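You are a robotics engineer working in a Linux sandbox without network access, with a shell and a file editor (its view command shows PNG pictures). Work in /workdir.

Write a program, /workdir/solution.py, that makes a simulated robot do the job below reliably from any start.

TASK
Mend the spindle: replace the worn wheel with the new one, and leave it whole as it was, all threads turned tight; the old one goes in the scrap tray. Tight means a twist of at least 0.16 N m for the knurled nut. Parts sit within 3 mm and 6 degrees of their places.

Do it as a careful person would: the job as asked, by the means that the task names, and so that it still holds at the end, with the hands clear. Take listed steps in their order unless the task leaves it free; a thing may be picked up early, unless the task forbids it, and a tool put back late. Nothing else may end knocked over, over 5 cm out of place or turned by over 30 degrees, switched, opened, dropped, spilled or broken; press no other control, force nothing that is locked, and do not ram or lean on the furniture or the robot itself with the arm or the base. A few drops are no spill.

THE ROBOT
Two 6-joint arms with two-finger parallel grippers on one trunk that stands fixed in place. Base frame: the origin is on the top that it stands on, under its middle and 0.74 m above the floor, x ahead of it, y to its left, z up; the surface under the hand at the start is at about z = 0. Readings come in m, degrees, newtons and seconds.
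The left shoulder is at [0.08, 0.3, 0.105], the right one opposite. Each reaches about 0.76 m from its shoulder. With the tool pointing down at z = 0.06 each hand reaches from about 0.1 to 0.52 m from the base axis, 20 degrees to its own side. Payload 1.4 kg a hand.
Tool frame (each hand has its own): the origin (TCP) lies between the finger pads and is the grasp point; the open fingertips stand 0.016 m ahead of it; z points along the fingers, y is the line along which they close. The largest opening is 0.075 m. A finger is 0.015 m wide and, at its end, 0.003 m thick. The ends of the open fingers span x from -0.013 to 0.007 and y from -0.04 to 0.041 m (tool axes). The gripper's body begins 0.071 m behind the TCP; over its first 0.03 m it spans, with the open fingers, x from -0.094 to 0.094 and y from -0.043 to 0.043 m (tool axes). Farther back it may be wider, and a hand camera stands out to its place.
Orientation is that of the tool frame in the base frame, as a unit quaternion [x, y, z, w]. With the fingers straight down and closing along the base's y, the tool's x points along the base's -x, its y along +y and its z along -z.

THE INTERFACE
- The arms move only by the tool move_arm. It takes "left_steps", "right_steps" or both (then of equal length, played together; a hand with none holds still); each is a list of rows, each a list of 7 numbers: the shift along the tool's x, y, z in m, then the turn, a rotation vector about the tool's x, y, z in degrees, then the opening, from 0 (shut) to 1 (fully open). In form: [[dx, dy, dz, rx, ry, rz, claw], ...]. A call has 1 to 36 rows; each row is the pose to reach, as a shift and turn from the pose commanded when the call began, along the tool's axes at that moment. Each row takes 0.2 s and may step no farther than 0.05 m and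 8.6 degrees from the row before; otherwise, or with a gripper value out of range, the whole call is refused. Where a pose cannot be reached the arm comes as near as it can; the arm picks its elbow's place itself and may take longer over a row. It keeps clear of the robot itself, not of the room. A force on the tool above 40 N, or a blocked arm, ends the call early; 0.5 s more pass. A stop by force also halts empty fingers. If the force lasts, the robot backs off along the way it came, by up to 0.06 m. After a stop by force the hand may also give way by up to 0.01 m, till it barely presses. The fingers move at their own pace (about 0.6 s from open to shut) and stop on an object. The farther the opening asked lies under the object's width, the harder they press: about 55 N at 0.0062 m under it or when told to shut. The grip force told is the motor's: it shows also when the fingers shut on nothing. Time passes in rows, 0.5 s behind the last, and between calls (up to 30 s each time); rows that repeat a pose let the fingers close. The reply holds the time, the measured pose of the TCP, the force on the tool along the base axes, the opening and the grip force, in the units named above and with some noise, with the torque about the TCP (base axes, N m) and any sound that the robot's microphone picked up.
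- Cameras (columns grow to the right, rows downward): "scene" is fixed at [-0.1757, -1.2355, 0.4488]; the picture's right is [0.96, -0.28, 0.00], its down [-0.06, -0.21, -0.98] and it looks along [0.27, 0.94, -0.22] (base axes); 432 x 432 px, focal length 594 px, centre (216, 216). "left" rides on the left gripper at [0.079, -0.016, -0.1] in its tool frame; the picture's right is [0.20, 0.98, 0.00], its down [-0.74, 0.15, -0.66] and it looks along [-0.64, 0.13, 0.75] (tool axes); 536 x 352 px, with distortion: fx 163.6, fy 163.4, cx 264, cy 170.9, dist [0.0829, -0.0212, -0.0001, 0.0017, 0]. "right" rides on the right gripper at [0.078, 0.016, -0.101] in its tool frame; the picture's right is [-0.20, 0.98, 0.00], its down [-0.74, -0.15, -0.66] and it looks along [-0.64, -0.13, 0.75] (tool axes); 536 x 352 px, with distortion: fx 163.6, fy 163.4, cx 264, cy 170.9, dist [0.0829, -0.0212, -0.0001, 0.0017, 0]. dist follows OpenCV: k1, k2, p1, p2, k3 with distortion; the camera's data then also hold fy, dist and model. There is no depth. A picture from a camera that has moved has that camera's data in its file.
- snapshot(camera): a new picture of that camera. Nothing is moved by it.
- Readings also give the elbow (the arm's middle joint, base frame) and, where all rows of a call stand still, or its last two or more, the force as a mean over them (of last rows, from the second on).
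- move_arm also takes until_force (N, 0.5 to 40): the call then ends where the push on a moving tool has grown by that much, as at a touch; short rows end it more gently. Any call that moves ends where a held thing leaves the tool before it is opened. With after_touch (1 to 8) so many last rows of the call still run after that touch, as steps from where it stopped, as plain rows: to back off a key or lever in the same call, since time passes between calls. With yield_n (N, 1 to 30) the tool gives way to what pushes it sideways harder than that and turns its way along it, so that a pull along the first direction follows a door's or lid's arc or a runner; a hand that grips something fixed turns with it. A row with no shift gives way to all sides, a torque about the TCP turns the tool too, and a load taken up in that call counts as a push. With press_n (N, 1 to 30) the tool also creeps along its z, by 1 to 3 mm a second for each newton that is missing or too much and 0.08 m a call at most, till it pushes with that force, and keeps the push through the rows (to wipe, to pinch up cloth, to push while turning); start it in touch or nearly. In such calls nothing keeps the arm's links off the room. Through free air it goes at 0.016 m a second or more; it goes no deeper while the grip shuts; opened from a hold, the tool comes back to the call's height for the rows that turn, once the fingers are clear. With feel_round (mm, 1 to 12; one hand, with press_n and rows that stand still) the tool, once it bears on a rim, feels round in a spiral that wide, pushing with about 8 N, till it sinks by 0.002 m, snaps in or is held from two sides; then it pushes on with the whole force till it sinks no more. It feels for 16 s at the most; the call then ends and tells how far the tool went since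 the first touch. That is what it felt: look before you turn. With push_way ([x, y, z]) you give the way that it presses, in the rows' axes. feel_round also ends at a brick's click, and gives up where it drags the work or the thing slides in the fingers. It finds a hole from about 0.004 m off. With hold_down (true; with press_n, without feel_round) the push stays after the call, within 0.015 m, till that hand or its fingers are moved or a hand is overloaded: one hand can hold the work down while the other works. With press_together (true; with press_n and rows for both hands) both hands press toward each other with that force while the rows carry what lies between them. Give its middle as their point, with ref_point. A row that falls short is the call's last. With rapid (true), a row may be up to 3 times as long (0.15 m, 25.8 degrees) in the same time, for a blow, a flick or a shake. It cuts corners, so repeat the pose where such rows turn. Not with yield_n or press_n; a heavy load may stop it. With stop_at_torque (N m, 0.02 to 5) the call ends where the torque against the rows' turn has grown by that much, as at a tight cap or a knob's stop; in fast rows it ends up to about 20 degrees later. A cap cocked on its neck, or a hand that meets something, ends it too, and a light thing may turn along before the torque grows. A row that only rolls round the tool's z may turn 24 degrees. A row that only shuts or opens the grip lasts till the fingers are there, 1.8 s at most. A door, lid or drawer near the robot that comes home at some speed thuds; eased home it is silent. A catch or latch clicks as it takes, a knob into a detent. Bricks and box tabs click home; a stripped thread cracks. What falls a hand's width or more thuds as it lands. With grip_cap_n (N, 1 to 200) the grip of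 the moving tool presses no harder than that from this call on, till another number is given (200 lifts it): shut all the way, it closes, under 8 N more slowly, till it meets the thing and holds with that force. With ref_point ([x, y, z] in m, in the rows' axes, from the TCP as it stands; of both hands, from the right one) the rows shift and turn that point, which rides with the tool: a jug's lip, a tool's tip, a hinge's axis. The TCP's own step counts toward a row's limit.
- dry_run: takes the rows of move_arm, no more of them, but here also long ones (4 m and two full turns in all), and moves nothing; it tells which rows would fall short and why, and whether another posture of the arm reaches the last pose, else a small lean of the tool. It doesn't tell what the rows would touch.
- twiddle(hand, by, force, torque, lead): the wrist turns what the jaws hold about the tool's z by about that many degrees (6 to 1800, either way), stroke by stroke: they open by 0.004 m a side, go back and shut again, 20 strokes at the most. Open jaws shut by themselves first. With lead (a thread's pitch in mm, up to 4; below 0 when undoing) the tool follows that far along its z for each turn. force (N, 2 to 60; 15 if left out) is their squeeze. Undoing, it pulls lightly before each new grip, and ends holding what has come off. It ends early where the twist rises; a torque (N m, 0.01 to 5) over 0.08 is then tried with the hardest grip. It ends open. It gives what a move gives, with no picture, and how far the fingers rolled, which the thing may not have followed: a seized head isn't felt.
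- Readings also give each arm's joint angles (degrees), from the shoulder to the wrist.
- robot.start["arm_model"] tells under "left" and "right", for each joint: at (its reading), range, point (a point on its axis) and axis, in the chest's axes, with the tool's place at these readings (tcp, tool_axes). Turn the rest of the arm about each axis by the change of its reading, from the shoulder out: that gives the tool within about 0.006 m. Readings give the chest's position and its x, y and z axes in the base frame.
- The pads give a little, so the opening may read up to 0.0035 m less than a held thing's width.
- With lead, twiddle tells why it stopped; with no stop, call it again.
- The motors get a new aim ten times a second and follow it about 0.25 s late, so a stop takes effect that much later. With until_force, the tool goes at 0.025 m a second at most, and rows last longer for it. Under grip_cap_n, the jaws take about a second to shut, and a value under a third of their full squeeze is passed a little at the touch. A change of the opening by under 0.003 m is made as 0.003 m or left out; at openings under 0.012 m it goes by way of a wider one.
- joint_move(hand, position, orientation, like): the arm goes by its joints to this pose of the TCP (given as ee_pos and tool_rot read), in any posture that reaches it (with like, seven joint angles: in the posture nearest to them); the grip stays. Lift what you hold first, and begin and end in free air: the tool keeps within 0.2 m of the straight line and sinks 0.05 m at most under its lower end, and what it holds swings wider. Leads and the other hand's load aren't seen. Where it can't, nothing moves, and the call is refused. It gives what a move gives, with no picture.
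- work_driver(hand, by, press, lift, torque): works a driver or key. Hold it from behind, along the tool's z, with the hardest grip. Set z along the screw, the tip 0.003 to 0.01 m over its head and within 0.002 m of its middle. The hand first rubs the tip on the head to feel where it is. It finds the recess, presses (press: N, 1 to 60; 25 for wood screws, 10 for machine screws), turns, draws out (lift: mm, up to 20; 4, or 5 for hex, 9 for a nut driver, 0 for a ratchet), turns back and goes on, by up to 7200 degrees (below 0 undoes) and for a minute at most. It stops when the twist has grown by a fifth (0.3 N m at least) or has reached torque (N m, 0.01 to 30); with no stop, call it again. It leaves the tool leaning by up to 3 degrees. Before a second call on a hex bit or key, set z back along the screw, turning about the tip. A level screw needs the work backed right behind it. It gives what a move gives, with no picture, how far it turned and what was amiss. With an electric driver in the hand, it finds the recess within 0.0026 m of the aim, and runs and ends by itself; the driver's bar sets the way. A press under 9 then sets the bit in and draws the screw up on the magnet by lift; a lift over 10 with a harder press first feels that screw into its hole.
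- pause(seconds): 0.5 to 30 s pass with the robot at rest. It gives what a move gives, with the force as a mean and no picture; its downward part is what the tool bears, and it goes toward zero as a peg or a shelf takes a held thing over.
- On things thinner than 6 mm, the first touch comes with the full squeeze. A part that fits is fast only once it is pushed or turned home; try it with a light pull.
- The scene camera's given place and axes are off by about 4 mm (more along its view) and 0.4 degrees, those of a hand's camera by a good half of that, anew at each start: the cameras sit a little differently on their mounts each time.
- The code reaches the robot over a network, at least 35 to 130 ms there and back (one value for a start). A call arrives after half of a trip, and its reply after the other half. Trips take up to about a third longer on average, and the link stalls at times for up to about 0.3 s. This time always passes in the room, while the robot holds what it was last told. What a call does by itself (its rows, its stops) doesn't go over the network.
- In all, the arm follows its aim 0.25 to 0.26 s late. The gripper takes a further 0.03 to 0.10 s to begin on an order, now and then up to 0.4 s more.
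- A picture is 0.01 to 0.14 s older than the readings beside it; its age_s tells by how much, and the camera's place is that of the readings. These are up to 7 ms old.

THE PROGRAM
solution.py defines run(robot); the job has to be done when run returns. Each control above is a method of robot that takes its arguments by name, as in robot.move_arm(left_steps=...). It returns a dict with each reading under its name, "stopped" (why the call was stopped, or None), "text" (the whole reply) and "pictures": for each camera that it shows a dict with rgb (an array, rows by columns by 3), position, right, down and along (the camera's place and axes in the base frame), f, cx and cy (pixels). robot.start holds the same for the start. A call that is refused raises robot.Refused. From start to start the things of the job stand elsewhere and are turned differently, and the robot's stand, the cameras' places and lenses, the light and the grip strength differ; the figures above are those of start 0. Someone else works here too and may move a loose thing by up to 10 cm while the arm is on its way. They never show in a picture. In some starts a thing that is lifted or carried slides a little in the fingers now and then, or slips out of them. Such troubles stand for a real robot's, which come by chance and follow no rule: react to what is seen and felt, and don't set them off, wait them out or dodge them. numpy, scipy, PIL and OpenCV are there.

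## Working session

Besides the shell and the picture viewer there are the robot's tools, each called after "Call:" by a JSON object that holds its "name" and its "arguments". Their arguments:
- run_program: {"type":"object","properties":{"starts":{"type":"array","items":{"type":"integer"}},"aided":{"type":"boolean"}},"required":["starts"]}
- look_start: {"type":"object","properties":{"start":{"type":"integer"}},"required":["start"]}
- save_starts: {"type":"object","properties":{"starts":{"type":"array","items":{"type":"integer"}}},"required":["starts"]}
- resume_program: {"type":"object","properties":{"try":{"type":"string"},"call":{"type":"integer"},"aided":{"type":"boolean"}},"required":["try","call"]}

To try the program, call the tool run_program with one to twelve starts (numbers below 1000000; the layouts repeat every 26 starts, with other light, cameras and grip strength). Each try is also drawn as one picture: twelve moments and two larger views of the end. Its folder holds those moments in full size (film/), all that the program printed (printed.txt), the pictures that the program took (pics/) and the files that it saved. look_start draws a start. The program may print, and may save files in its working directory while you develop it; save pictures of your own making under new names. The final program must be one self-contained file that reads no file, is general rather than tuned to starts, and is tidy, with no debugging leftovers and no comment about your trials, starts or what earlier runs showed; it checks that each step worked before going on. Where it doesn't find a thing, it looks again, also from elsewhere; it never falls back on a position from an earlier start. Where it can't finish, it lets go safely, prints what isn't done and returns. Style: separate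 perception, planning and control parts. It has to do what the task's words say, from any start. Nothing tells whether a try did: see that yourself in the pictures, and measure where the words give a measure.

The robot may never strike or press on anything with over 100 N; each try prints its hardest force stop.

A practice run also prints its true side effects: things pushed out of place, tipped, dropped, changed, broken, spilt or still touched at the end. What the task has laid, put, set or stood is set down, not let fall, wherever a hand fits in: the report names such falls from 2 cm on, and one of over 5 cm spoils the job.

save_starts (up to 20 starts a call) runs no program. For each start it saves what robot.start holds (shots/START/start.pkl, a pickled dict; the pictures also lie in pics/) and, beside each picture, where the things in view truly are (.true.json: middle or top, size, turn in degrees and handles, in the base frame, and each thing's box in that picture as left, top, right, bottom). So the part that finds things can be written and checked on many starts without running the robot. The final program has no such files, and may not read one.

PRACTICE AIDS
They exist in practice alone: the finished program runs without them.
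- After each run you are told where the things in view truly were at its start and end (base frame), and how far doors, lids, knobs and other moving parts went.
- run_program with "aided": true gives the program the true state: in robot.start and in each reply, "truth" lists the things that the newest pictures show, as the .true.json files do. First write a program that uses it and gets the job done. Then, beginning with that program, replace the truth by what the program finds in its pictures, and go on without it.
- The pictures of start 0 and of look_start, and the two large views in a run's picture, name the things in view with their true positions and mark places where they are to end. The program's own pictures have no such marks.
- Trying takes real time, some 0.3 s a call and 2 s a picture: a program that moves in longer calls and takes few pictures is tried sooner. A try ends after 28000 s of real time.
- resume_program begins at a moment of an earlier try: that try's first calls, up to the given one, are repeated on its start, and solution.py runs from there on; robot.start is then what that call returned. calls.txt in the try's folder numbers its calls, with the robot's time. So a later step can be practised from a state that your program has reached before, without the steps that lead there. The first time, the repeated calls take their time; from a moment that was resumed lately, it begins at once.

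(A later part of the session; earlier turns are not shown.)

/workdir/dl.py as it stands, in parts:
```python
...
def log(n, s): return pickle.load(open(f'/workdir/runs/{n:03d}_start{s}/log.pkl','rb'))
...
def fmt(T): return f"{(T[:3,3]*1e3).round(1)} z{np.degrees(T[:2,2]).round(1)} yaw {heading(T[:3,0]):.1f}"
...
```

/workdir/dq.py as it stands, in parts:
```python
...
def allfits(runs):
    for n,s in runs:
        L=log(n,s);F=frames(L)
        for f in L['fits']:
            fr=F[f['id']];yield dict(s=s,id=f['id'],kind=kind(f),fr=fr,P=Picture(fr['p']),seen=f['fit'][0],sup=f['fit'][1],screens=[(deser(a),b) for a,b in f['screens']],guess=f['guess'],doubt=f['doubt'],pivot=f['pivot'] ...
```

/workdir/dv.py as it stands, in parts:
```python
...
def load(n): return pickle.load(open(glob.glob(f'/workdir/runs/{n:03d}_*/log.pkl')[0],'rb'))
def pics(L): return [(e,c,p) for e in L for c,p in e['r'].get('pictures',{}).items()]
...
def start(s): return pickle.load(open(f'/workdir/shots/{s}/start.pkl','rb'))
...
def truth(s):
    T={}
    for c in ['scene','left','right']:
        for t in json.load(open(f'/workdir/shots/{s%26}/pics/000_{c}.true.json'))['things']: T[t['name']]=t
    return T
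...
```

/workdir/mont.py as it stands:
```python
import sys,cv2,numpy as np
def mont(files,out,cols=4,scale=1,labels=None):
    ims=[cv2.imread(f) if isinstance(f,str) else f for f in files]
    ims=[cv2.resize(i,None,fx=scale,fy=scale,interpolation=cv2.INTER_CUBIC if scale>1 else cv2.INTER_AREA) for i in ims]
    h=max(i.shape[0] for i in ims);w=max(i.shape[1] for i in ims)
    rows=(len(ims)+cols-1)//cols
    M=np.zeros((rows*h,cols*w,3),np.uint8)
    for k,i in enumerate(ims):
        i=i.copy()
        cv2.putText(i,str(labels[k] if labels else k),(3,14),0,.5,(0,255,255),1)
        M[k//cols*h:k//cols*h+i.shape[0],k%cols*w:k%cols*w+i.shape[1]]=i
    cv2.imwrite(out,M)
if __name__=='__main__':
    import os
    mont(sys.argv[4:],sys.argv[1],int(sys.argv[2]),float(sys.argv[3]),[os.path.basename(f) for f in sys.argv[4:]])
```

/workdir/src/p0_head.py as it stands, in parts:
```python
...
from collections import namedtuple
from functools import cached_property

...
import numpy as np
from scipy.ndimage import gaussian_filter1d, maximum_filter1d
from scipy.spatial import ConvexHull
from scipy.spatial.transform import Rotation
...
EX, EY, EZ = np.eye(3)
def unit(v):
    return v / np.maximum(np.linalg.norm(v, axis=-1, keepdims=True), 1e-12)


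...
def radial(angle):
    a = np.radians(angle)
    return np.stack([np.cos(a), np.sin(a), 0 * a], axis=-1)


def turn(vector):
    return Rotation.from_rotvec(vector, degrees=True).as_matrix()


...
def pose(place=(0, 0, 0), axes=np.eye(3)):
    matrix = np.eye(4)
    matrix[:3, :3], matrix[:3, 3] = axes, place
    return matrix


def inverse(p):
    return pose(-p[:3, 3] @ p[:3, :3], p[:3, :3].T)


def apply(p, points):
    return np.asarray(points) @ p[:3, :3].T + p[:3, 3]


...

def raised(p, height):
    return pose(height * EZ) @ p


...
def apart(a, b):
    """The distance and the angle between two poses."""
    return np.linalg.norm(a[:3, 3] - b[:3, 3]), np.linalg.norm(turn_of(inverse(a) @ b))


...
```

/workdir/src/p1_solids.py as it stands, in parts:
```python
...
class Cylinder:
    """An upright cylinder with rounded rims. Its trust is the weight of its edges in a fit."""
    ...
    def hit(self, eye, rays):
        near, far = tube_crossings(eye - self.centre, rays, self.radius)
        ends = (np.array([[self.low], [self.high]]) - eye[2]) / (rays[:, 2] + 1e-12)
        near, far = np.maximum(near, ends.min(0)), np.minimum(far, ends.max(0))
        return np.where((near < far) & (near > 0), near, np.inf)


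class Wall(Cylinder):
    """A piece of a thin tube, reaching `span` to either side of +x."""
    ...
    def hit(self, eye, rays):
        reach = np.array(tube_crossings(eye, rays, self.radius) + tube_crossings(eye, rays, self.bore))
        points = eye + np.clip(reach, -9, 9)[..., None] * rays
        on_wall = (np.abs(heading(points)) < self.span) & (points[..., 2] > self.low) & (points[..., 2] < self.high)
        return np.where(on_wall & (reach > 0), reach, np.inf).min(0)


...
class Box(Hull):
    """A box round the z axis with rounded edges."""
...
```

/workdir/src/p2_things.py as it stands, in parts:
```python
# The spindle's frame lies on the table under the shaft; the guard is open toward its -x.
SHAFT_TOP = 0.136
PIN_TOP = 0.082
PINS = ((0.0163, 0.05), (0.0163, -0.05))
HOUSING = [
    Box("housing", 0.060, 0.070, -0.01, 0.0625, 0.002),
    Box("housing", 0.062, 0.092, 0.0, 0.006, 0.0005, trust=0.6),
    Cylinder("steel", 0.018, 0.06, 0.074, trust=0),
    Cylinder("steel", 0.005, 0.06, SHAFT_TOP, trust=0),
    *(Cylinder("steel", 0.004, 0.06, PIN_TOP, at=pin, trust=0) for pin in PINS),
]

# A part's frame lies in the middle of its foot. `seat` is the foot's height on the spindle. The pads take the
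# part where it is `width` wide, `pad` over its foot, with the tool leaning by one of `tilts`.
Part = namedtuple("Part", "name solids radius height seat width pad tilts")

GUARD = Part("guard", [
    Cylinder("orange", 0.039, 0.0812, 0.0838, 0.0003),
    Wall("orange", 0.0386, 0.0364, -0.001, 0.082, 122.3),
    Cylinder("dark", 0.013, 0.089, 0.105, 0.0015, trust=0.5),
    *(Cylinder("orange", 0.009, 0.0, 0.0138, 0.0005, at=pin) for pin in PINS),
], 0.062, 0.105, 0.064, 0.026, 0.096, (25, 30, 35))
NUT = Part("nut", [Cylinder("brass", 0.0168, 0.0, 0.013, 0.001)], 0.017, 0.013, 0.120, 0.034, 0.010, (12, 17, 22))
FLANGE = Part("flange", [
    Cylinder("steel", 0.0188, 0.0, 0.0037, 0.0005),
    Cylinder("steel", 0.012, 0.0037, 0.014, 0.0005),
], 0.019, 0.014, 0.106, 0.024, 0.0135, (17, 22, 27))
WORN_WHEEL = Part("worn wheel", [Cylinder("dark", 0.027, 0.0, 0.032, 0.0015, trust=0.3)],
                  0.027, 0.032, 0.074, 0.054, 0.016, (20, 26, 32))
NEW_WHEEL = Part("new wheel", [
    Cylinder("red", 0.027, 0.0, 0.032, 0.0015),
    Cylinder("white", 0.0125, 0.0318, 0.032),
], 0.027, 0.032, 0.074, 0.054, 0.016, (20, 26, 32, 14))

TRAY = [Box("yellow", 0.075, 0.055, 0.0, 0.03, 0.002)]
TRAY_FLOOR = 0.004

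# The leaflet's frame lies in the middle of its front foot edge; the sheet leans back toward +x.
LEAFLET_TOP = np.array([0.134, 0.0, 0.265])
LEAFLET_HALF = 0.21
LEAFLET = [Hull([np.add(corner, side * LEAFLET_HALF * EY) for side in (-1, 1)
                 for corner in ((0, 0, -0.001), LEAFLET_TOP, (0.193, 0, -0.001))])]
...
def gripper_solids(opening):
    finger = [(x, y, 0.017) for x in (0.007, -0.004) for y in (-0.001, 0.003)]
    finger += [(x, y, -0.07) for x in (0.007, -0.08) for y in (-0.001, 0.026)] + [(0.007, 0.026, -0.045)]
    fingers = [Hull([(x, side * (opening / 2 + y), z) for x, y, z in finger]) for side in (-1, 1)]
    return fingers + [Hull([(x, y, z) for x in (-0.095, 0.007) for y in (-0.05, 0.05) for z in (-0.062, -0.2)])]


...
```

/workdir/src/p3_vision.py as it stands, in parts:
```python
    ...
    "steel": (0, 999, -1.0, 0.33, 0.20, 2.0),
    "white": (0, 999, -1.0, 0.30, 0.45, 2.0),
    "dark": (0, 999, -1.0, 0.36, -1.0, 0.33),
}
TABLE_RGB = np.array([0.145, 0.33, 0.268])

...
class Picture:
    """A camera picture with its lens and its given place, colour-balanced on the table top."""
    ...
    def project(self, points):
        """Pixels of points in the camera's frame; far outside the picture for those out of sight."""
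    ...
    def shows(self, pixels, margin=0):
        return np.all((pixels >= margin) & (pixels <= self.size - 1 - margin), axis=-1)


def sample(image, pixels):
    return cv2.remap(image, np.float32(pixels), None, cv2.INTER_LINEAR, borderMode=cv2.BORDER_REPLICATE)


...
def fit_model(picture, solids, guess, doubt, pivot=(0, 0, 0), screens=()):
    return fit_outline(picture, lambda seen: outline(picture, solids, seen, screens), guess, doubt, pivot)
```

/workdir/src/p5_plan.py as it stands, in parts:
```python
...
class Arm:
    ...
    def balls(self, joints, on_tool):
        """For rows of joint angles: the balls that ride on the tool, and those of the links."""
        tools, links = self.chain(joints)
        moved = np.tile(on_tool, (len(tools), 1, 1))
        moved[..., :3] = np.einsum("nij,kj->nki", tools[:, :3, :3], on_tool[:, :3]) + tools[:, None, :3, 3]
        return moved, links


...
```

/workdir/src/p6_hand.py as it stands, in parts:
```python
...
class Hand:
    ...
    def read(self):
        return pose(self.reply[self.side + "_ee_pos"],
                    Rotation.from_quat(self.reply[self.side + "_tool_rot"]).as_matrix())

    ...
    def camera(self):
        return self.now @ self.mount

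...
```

```bash
cd /workdir && cp -r src src_007 && python3 - <<'EOF'
s=open('src/p2_things.py').read()
a=s.index("# The spindle's frame");b=s.index("# The leaflet's frame")
new='''# The spindle's frame lies on the table under the shaft; the guard is open toward its -x.
HOUSING_TOP = 0.063
SHAFT_TOP = 0.136
PIN_TOP = 0.084
PINS = ((0.0163, 0.05), (0.0163, -0.05))
PITCH = 0.0015
THREAD_LENGTH = 0.009
HOUSING = [
    Box("housing", 0.060, 0.070, -0.01, HOUSING_TOP, 0.002),
    Box("housing", 0.062, 0.092, 0.0, 0.006, 0.0005, trust=0.6),
    Cylinder("housing", 0.019, 0.064, 0.074, trust=2),
    Cylinder("housing", 0.006, 0.06, 0.118, trust=0.3),
    Cylinder("housing", 0.005, 0.1, SHAFT_TOP, 0.001, trust=0.3),
    *(Cylinder("housing", 0.004, 0.06, PIN_TOP, at=pin, trust=0) for pin in PINS),
]

# What a search looks for first: a patch of this colour and radius at this height. Then it tries the yaws.
Mark = namedtuple("Mark", "colour radius height yaws")
Thing = namedtuple("Thing", "name solids mark")
# A part's frame lies in the middle of its foot. On the spindle the foot meets the shaft or the pins at the height
# `entry` and rests at `seat`. The pads take the part where it is `width` wide, `pad` over its foot, from the
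# opening `gap` and with the tool leaning by one of `tilts`.
Part = namedtuple("Part", "name solids mark radius height entry seat width pad gap tilts")

GUARD = Part(
    "guard",
    [Cylinder("orange", 0.0392, 0.0801, 0.0833, 0.0003), Wall("orange", 0.03865, 0.037, -0.001, 0.081, 122.4),
     Cylinder("dark", 0.0127, 0.088, 0.1047, 0.0015, trust=0.5),
     *(Cylinder("orange", 0.009, 0.0, 0.0138, 0.0005, at=pin) for pin in PINS)],
    Mark("orange", 0.039, 0.083, range(0, 360, 30)),
    radius=0.062, height=0.105, entry=PIN_TOP, seat=0.064, width=0.026, pad=0.096, gap=0.044, tilts=(25, 30, 35))
NUT = Part(
    "nut",
    [Cylinder("brass", 0.01655, 0.0, 0.0132, 0.0013), Cylinder("hole", 0.0055, 0.0132, 0.0133, trust=0.5)],
    Mark("brass", 0.017, 0.013, [0]),
    radius=0.017, height=0.013, entry=SHAFT_TOP, seat=0.120, width=0.034, pad=0.0105, gap=0.05, tilts=(12, 17, 22))
FLANGE = Part(
    "flange",
    [Cylinder("steel", 0.0192, 0.0035, 0.0036), Cylinder("steel", 0.01285, 0.0036, 0.0141, 0.0005),
     Cylinder("dark", 0.006, 0.0141, 0.0142, trust=0.7)],
    Mark("steel", 0.018, 0.007, [0]),
    radius=0.019, height=0.014, entry=SHAFT_TOP, seat=0.106, width=0.026, pad=0.014, gap=0.036, tilts=(17, 22, 27))
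WORN_WHEEL = Part(
    "worn wheel",
    [Cylinder("dark", 0.0268, 0.0, 0.032, 0.0015, trust=0.5), Cylinder("ring", 0.0118, 0.032, 0.0321, trust=0.5)],
    Mark("dark", 0.027, 0.032, [0]),
    radius=0.027, height=0.032, entry=SHAFT_TOP, seat=0.074, width=0.054, pad=0.017, gap=0.07, tilts=(20, 26, 32))
NEW_WHEEL = WORN_WHEEL._replace(
    name="new wheel", mark=Mark("red", 0.027, 0.032, [0]), tilts=(20, 26, 32, 14),
    solids=[Cylinder("red", 0.0269, 0.0, 0.032, 0.0015), Cylinder("steel", 0.0118, 0.032, 0.0321)])
STACK = (WORN_WHEEL, FLANGE, NUT, GUARD)


def spindle_solids(stack):
    solids = list(HOUSING)
    for part, height in stack:
        for solid in map(copy, part.solids):
            solid.low, solid.high = solid.low + height, solid.high + height
            solids.append(solid)
    return solids


SPINDLE = Thing("spindle", spindle_solids((part, part.seat) for part in STACK),
                GUARD.mark._replace(height=GUARD.seat + GUARD.mark.height))
TRAY = Thing("tray", [Box("yellow", 0.075, 0.055, 0.0, 0.03, 0.002)], Mark("yellow", 0.07, 0.02, range(0, 180, 30)))
TRAY_FLOOR = 0.004

'''
open('src/p2_things.py','w').write(s[:a]+new+s[b:])
s=open('src/p0_head.py').read()
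s=s.replace("from functools","from copy import copy\nfrom functools").replace("from scipy.ndimage import gaussian_filter1d, maximum_filter1d\n","from scipy.ndimage import distance_transform_edt, gaussian_filter1d, maximum_filter1d\nfrom scipy.optimize import least_squares\n")
s=s.replace('''def raised(''','''def standing(place, yaw=0.0, height=0.0):
    return pose((place[0], place[1], height), turn(yaw * EZ))


def raised(''')
open('src/p0_head.py','w').write(s)
EOF
cat > t7.py <<'EOF'
from dq import *
# colour statistics of the wheels' rings and bodies
for a in allfits([(7,s) for s in (1,6,13,20)]):
    if a['kind']=='worn':
        P=a['P'];o=[]
        for r in (.0095,.019):
            px=P.project(apply(a['seen'],r*radial(np.arange(0,360,20))+.032*EZ));v=sample(P.hsv,px[None])[0];o.append(np.percentile(v[:,1:],[15,85],axis=0).T.round(2).tolist())
        print(a['s'],a['id'],np.round(o,2).tolist())
EOF
python3 t7.py; cat src/e4.py
```

```text
1 (171, 'right') [[[0.12, 0.15], [0.16, 0.19]], [[0.1, 0.13], [0.12, 0.15]]]
1 (173, 'right') [[[0.11, 0.14], [0.22, 0.24]], [[0.1, 0.12], [0.13, 0.17]]]
1 (180, 'right') [[[0.18, 0.19], [0.56, 0.6]], [[0.16, 0.19], [0.18, 0.19]]]
6 (177, 'left') [[[0.12, 0.15], [0.26, 0.38]], [[0.15, 0.19], [0.13, 0.16]]]
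6 (179, 'left') [[[0.16, 0.17], [0.34, 0.46]], [[0.15, 0.19], [0.13, 0.16]]]
6 (191, 'left') [[[0.16, 0.19], [0.46, 0.64]], [[0.16, 0.18], [0.16, 0.21]]]
13 (172, 'right') [[[0.1, 0.11], [0.24, 0.31]], [[0.07, 0.11], [0.14, 0.17]]]
13 (174, 'right') [[[0.11, 0.12], [0.3, 0.38]], [[0.08, 0.1], [0.16, 0.18]]]
13 (184, 'right') [[[0.16, 0.17], [0.62, 0.76]], [[0.13, 0.15], [0.19, 0.24]]]
20 (177, 'right') [[[0.13, 0.17], [0.16, 0.18]], [[0.14, 0.18], [0.12, 0.14]]]
20 (179, 'right') [[[0.16, 0.18], [0.22, 0.23]], [[0.12, 0.13], [0.12, 0.16]]]
20 (191, 'right') [[[0.15, 0.16], [0.52, 0.59]], [[0.15, 0.19], [0.17, 0.19]]]
def run(robot):
  t0=time.time()
  for h in ('right','left'):
    a=Arm(robot,h);sg=1 if h=='left' else -1
    S=np.array([t['centre'] for t in robot.start['truth'] if t['name']=='wheel guard'][0])*[1,1,0];az=azim(h,S)
    a.go(a.p*[1,1,0]+[-.02,0,.22],tool(0,25));a.go([.24,.3*sg,.24],tool(0,20));a.snap()
    a.go(BASE[h]+rz(-45*sg)@[.18,0,.24],tool(-45*sg,20));a.snap()
    a.go(BASE[h]+rz(-75*sg)@[.18,0,.24],tool(-75*sg,20));a.snap()
    if np.linalg.norm(S-BASE[h])<.33:
        R=tool(az,20);a.go(S+[0,0,.21],R);p=a.snap()['pictures'][h]
        for k in range(3):
            a.note(robot.pause(seconds=.5*(1+k)),'pause');P,RR=a.pose();p=a.snap()['pictures'][h];print(RR.T@(p['position']-P))
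        for d in ([1,0,0],[1,0,0],[-1,0,0],[-1,0,0],[0,0,1],[0,0,1],[0,0,1],[0,0,-1],[0,0,-1]):
            a.go(a.p+np.array(d)*1e-3,tag=str(d))
    a.go([.24,.3*sg,.24],tool(0,20))
    a.go(BASE[h]+rz(45*sg)@[.18,0,.24],tool(45*sg,20));a.snap()
  a.snap(cam='scene')
  save();print(time.time()-t0,t0)
```

```bash
cd /workdir && sed -i 's/Cylinder("ring", 0.0118, 0.032, 0.0321, trust=0.5)/Cylinder("dark", 0.0118, 0.032, 0.0321, trust=2)/' src/p2_things.py && python3 - <<'EOF'
s=open('/workdir/src/p3_vision.py').read()
s=s.replace('''    "white": (0, 999, -1.0, 0.30, 0.45, 2.0),
''','''    "paper": (0, 999, -1.0, 0.30, 0.36, 2.0),
''').replace('''    "dark": (0, 999, -1.0, 0.36, -1.0, 0.33),
''','''    "dark": (0, 999, -1.0, 0.36, -1.0, 0.33),
    "hole": (0, 999, -1.0, 2.0, -1.0, 0.20),
''')
open('/workdir/src/p3_vision.py','w').write(s)
EOF
cat > src/p4_find.py <<'EOF'
def mesh(*ranges):
    return np.stack(np.meshgrid(*ranges, indexing="ij"), axis=-1)


CELL = 0.01
TABLE = mesh(np.arange(-0.1, 0.6, CELL), np.arange(-0.75, 0.75, CELL), [0.0])[:, :, 0]

# A thing's pose on the table and in the camera's frame, and how well its outline was met.
Sighting = namedtuple("Sighting", "place seen support count")


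class View:
    """A picture with the camera's pose and the screens, (solids, pose to the camera), that hide parts of it."""

    def __init__(self, picture, camera, screens=()):
        self.picture, self.camera, self.screens = picture, camera, list(screens)

    def behind(self, things):
        """This view with further screens, given as (solids, place)."""
        return View(self.picture, self.camera,
                    self.screens + [(solids, inverse(self.camera) @ place) for solids, place in things])

    def pixels(self, points):
        return self.picture.project(apply(inverse(self.camera), points))

    def share(self, colour, points):
        pixels = np.rint(self.pixels(points)).astype(int)
        column, row = np.moveaxis(np.clip(pixels, 0, self.picture.size - 1), -1, 0)
        return self.picture.share(colour)[row, column] * self.picture.shows(pixels)

    def sees(self, points):
        """Which points are in the picture and behind no screen."""
        local = apply(inverse(self.camera), points).reshape(-1, 3)
        open_to_view = self.picture.shows(self.picture.project(local), 1)
        for solids, seen in self.screens:
            eye, rays = inverse(seen)[:3, 3], unit(local) @ seen[:3, :3]
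            for solid in solids:
                open_to_view &= solid.hit(eye, rays) > np.linalg.norm(local, axis=1)
        return open_to_view.reshape(points.shape[:-1])


def patches(view, mark, floor, region):
    """The spots in the region where the view shows the mark's colour in about the mark's size, best first."""
    spots = (TABLE[region][:, None] + mesh([0, CELL / 2], [0, CELL / 2], [floor + mark.height]).reshape(-1, 3))
    spots = spots.reshape(-1, 3)
    ring = mark.radius * radial(np.arange(0, 360, 45))
    inner = view.share(mark.colour, spots[:, None] + 0.7 * ring).mean(1)
    spots, inner = spots[inner > 0.3], inner[inner > 0.3]
    score = (inner - 0.7 * view.share(mark.colour, spots[:, None] + 1.6 * ring).mean(1)) * view.sees(spots)
    found = []
    while len(found) < 3 and len(spots) and score.max() > 0.25:
        found.append(spots[score.argmax()])
        score[np.linalg.norm(spots - found[-1], axis=1) < 1.8 * mark.radius] = 0
    return found


def sight(view, thing, guess, shift, yaw, tilt=1.0):
    """Fit an upright thing whose place is known to about `shift` and `yaw`."""
    pivot = thing.mark.height * EZ
    seen = inverse(view.camera) @ guess
    for scale in (1.0, 0.4):
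        doubt = [scale * shift] * 3 + [tilt, tilt, scale * yaw if len(thing.mark.yaws) > 1 else 0.01]
        fit = fit_model(view.picture, thing.solids, seen, doubt, pivot, view.screens)
        seen = fit.seen
        if not 0.15 < fit.support < 0.8:
            break
    return Sighting(view.camera @ seen, *fit)


def search(view, thing, region, floor=0.0, tilt=1.0):
    """All sightings of an upright thing in a region of the table, best first."""
    found = []
    for spot in patches(view, thing.mark, floor, region):
        shift = 0.003 + 0.12 * thing.mark.radius + 0.006 * tilt * np.linalg.norm(spot - view.camera[:3, 3])
        tries = [sight(view, thing, standing(spot, yaw, floor), shift, 10, tilt) for yaw in thing.mark.yaws]
        found.append(max(tries, key=merit))
    return sorted((s for s in found if s.support > 0.5 and s.count >= 20), key=merit, reverse=True)


def merit(sighting):
    return sighting.support ** 2 * sighting.count


def around(point, radius):
    return np.linalg.norm(TABLE[..., :2] - point[:2], axis=-1) < radius


def bare_table(view):
    """The cells where the view shows the table top itself."""
    near = np.linalg.norm(TABLE - view.camera[:3, 3], axis=-1) < 2.6 * view.camera[2, 3]
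    return near & (view.share("table", TABLE) > 0.5)


def find_leaflet(views, spindle):
    """The place of the leaflet that stands behind the spindle, by the borders of its sheet; or None."""
    foot = np.outer(np.linspace(-0.95, 0.95, 16), LEAFLET_HALF * EY)
    side = np.outer(np.linspace(0.05, 0.95, 8), LEAFLET_TOP) + LEAFLET_HALF * EY
    border = np.vstack([foot, side, side * [1, -1, 1]])
    inward = np.repeat([unit(LEAFLET_TOP), -EY, EY], [16, 8, 8], axis=0)
    best, reach = np.array([spindle[0, 3] + 0.2, spindle[1, 3], 0.0]), np.array([0.18, 0.24, 28.0])
    for gap, counts in ((0.014, (29, 21, 17)), (0.008, (11, 11, 11)), (0.004, (11, 11, 11))):
        tries = best + reach * mesh(*(np.linspace(-1, 1, count) for count in counts)).reshape(-1, 3)
        inner, outer = (np.einsum("nij,kj->nki", turn(np.outer(tries[:, 2], EZ)), border + sign * gap * inward)
                        + tries[:, None] * [1, 1, 0] for sign in (1, -1))
        met = np.max([view.share("paper", inner) * view.share("table", outer) for view in views], axis=0)
        best, reach = tries[met.sum(1).argmax()], np.array([1.5, 3, 400]) * gap
    return standing(best, best[2]) if met.sum(1).max() > 11 else None


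EOF
cat > t8.py <<'EOF'
from dl import *
import dv
for s in (0,7,16,25):
    L=pickle.load(open(f'runs/006_start{s}/log.pkl','rb'));T=truth(s);views=[]
    print('==',s,{k:(T[k]['centre'][:2],T[k]['yaw']+90) for k in('wheel guard','scrap tray','new wheel','leaflet')})
    st=start(s);c=T['wheel guard']['centre'];S=standing(c)
    lf=standing(T['leaflet']['centre'],T['leaflet']['yaw']+90)@pose([-.0965,0,0])
    for i,(e,c,p) in enumerate(dv.pics(L)):
        P=Picture(p);scr=[]
        if c!='scene':
            m=inverse(pose(st[c+'_ee_pos'],Rotation.from_quat(st[c+'_tool_rot']).as_matrix()))@Picture(st['pictures'][c]).given;scr=[(gripper_solids(.075),inverse(m))]
        if views and apart(views[-1][1],P.given)[0]<.003: continue
        v=View(P,P.given,scr);t=time.time();r=search(v,SPINDLE,around([.2,0],.4),tilt=3);t=time.time()-t
        line=f'{i} {c} {t:.1f}s '+' | '.join(f'{fmt(x.place)} {x.support:.2f} {x.count}' for x in r)
        if r: v=View(P,S@inverse(r[0].seen),scr) if c!='scene' else v;views.append((v,P.given))
        v=v.behind([(SPINDLE.solids,S),(LEAFLET,lf)])
        for th in (TRAY,NEW_WHEEL): line+=f'\n      {th.name} '+' | '.join(f'{fmt(x.place)} {x.support:.2f} {x.count}' for x in search(v,th,around(S[:3,3],.5)))
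        print(line)
    t=time.time();l=find_leaflet([v for v,_ in views],S);print('leaflet',l is not None and fmt(l),fmt(lf),time.time()-t)
EOF
OMP_NUM_THREADS=1 python3 t8.py | grep -v -E '^ +(tray|new wheel) $'
```

```text
== 0 {'wheel guard': ([0.2, -0.17], 0.0), 'scrap tray': ([0.136, 0.083], 0.0), 'new wheel': ([0.228, -0.289], 104.0), 'leaflet': ([0.391, -0.245], 5.0)}
0 right 4.9s [ 216.9 -165.2    3.4] z[-2.4 -1.2] yaw -0.6 0.74 117
      new wheel [ 226.8 -289.3    4.2] z[ 0.  -0.5] yaw 0.0 0.99 81
1 right 5.0s [ 214.  -160.1    4.8] z[-2.  -1.6] yaw -0.2 0.81 188
      new wheel [ 227.8 -289.5    1.8] z[-0.7  0.1] yaw 0.0 1.00 93
2 right 5.5s [ 205.4 -149.2    4.3] z[-1.2 -2.6] yaw -0.6 0.78 247
      tray [135.6  88.6  -1.1] z[-0.2  4. ] yaw 89.0 0.81 89
      new wheel [ 227.1 -288.8    1.9] z[-0.1 -0.1] yaw -0.0 0.99 71
3 right 5.1s [ 214.  -162.5    4.4] z[-2.1 -1.6] yaw -0.7 0.71 162
      new wheel [ 227.7 -289.4    1.4] z[-0.5 -0. ] yaw -0.0 0.98 102
7 right 0.0s 
8 left 0.0s 
9 left 4.8s [ 204.6 -186.     0.9] z[-0.9  1. ] yaw -0.6 0.88 138 | [ 203.1 -181.8    3.7] z[-1.   2.2] yaw -1.0 0.73 113
      tray [135.5  87.6   2.8] z[-1.1 -0.8] yaw 90.1 0.84 97
10 left 5.1s [ 200.5 -193.7    5.7] z[-0.3  1.5] yaw -0.3 0.77 136 | [ 200.4 -193.4    5.9] z[-0.3  1.6] yaw -0.3 0.77 136
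      tray [135.5  89.2   2.8] z[0.5 0.2] yaw 89.5 0.93 120
11 left 4.9s [ 204.5 -190.8    3.6] z[-0.2  0.2] yaw 0.3 0.85 87 | [ 203.5 -190.8    5.5] z[-0.6  2. ] yaw -0.5 0.84 87
      tray [136.9  89.2  -2. ] z[0.2 1.1] yaw 89.3 0.92 115
12 scene 5.4s [ 203.  -132.8  -16.3] z[-0.9  0.6] yaw 1.0 0.51 147
      new wheel [ 214.2 -293.6   -2.6] z[-0.  0.] yaw 0.0 0.98 79 | [ 220.  -279.5   -8.9] z[-0.2 -0.5] yaw -0.0 0.96 77
leaflet [ 296.3 -251.6    0. ] z[0. 0.] yaw 4.3 [ 294.9 -253.4    0. ] z[0. 0.] yaw 5.0 0.7451314926147461
== 7 {'wheel guard': ([0.2, -0.17], 0.0), 'scrap tray': ([0.215, 0.075], 39.0), 'new wheel': ([0.168, -0.435], 65.0), 'leaflet': ([0.459, -0.083], -3.0)}
0 right 4.8s [ 214.7 -160.6    4.2] z[-1.4 -1.9] yaw -1.9 0.79 129
1 right 4.6s [ 210.9 -156.2    4.3] z[-1.  -2.1] yaw -1.7 0.84 192
      tray [211.9  72.2   3. ] z[0.9 0.3] yaw 129.7 0.90 46
2 right 5.0s [ 199.6 -150.8    1.8] z[ 0.2 -2.5] yaw -1.9 0.78 238
      tray [215.7  78.8  -2.6] z[-1.5 -0.1] yaw 127.9 0.84 87
3 right 4.7s [ 212.4 -158.8    4. ] z[-1.2 -2. ] yaw -2.1 0.78 183
      tray [208.7  36.1   4.6] z[ 0.7 -0.8] yaw 44.6 0.83 20
7 right 0.0s 
      new wheel [ 171.2 -456.7    7.9] z[-0.8  0.5] yaw 0.0 1.00 56
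8 left 2.1s 
9 left 4.4s [ 196.1 -186.9   12.8] z[0.4 1.8] yaw -0.4 0.87 141 | [ 196.  -186.1   13.2] z[0.4 2. ] yaw -0.3 0.85 138
      tray [216.6  79.5  -2.9] z[-1.4  1.2] yaw 129.4 0.94 147
      new wheel [ 167.2 -434.5    0.5] z[-0.1  0.3] yaw 0.0 0.97 31 | [ 165.1 -411.9   10.1] z[-0.3 -0. ] yaw -0.0 0.85 29
10 left 4.2s [ 191.6 -187.9   10.5] z[1.4 2. ] yaw -0.2 0.85 149 | [ 191.3 -186.9   11. ] z[1.3 2.1] yaw -0.2 0.85 149
      tray [216.9  80.1  -2.3] z[-1.   1.4] yaw 129.0 0.89 134
11 left 3.1s 
      tray [213.1  62.9   0.9] z[-0.7  2.5] yaw 129.5 0.93 138
12 scene 2.3s 
      tray [230.2  85.3  -3.2] z[0.2 0.3] yaw 128.5 0.90 105
      new wheel [ 171.4 -434.6    3.6] z[-0.3  0. ] yaw 0.0 1.00 102 | [ 175.1 -433.3    0.7] z[-0.6 -0.1] yaw -0.0 1.00 102
leaflet [361.4 -80.    0. ] z[0. 0.] yaw -3.0 [362.6 -77.9   0. ] z[0. 0.] yaw -3.0 0.48983192443847656
== 16 {'wheel guard': ([0.15, -0.02], 0.0), 'scrap tray': ([0.267, 0.262], 39.0), 'new wheel': ([0.151, -0.248], 170.0), 'leaflet': ([0.361, -0.112], -6.0)}
0 right 1.1s 
1 right 2.5s 
      tray [235.8 202.9 -14.2] z[0.1 0.2] yaw 38.1 0.84 27
2 right 4.4s [151.4 -43.  -12.9] z[1.2 2.7] yaw 0.9 0.81 191
      tray [274.4 274.3 -11.7] z[0.6 0.7] yaw 129.4 0.90 36
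3 right 2.3s [154.4 -62.3  -9.8] z[-1.1  1.2] yaw -179.1 0.55 49
      tray [  32.4 -330.5  -16.5] z[-2.5 -1.2] yaw 128.9 0.76 71
7 right 0.0s 
8 left 0.0s 
      tray [255.3 251.9  -4.7] z[ 2.6 -0.4] yaw 130.4 0.97 103
9 left 3.0s 
      tray [253.7 261.3  -9.4] z[3.1 0.1] yaw 129.7 0.82 98
10 left 4.5s [139.   -8.2  -9.4] z[ 3.3 -1.4] yaw 0.6 0.80 189
      tray [286.2 265.4 -15.4] z[ 0.2 -0. ] yaw 129.3 0.84 79
11 left 4.3s [138.8 -11.6  -8.9] z[ 3.5 -1.1] yaw 0.5 0.83 184 | [138.7 -11.5  -8.8] z[ 3.5 -1.1] yaw 0.5 0.82 183
      tray [270.  266.2  -0.4] z[-0. -0.] yaw 129.4 0.82 88
12 scene 0.0s 
      tray [270.8 261.2  -8.3] z[-0.8  0.5] yaw 129.6 0.91 108
      new wheel [ 145.5 -232.6    3.4] z[-0.   0.3] yaw 0.0 1.00 60 | [ 152.7 -252.3  -10. ] z[-0.2  0.6] yaw 0.0 1.00 59 | [ 150.8 -246.9   -6.4] z[-0.2  0.5] yaw 0.0 1.00 59
leaflet [ 264.2 -105.2    0. ] z[0. 0.] yaw -5.9 [ 265.  -101.9    0. ] z[0. 0.] yaw -6.0 0.26365160942077637
== 25 {'wheel guard': ([0.2, 0.08], 0.0), 'scrap tray': ([0.332, 0.31], -11.0), 'new wheel': ([0.107, 0.071], -34.0), 'leaflet': ([0.491, -0.033], -1.0)}
0 right 2.0s 
1 right 2.8s 
2 right 4.8s [203.1 109.3  24.6] z[-1.1 -3.8] yaw -0.9 0.76 151 | [202.4 107.1  25.7] z[-1.1 -4.1] yaw -0.9 0.70 133
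      new wheel [105.4  65.7   2.8] z[-0.1 -0.5] yaw -0.0 0.84 52 | [105.6  61.9   5.8] z[-0.5 -0.4] yaw -0.0 0.82 51
3 right 5.1s [209.8 105.8  25.5] z[-1.5 -3.7] yaw -1.5 0.75 149 | [209.2 104.   26.4] z[-1.5 -4. ] yaw -1.5 0.70 136
      tray [318.7 284.4  11.4] z[0.4 2.1] yaw 80.9 0.86 31
      new wheel [105.6  65.8   2.7] z[-0.2 -0.6] yaw -0.0 0.82 51 | [105.7  63.2   4.7] z[-0.5 -0.5] yaw -0.0 0.82 51
4 left 2.0s 
      tray [345.4 301.8   7.9] z[-2.6  1.7] yaw 77.0 0.81 125
5 left 3.9s [203.1  68.7   9. ] z[-2.2  2. ] yaw -1.9 0.87 188
      tray [331.1 312.4   5.1] z[ 0.9 -0.9] yaw 79.2 0.76 92
6 left 4.3s [196.4  58.5  10.3] z[-1.4  2.4] yaw -1.9 0.80 238
      tray [332.1 311.3   1.7] z[ 0.5 -0.4] yaw 79.1 0.77 89
      new wheel [105.8  72.1   2.1] z[0.1 0.9] yaw -0.0 0.97 75
7 left 4.2s [202.9  67.7   6.8] z[-1.7  2.4] yaw -1.3 0.90 156
      tray [334.  312.6   2. ] z[-0.1  0. ] yaw 78.6 0.70 106
11 left 0.0s 
12 scene 4.9s [204.3  92.5 -13.9] z[-0.1 -0. ] yaw -0.3 0.60 179
      tray [328.3 307.8 -10.6] z[0.5 0.1] yaw 79.8 0.66 25
      new wheel [100.9  68.7  -6. ] z[-1.  -0.3] yaw -0.0 0.68 50
leaflet [394.3 -31.6   0. ] z[0. 0.] yaw -0.5 [394.5 -31.3   0. ] z[0. 0.] yaw -1.0 0.43442869186401367
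```

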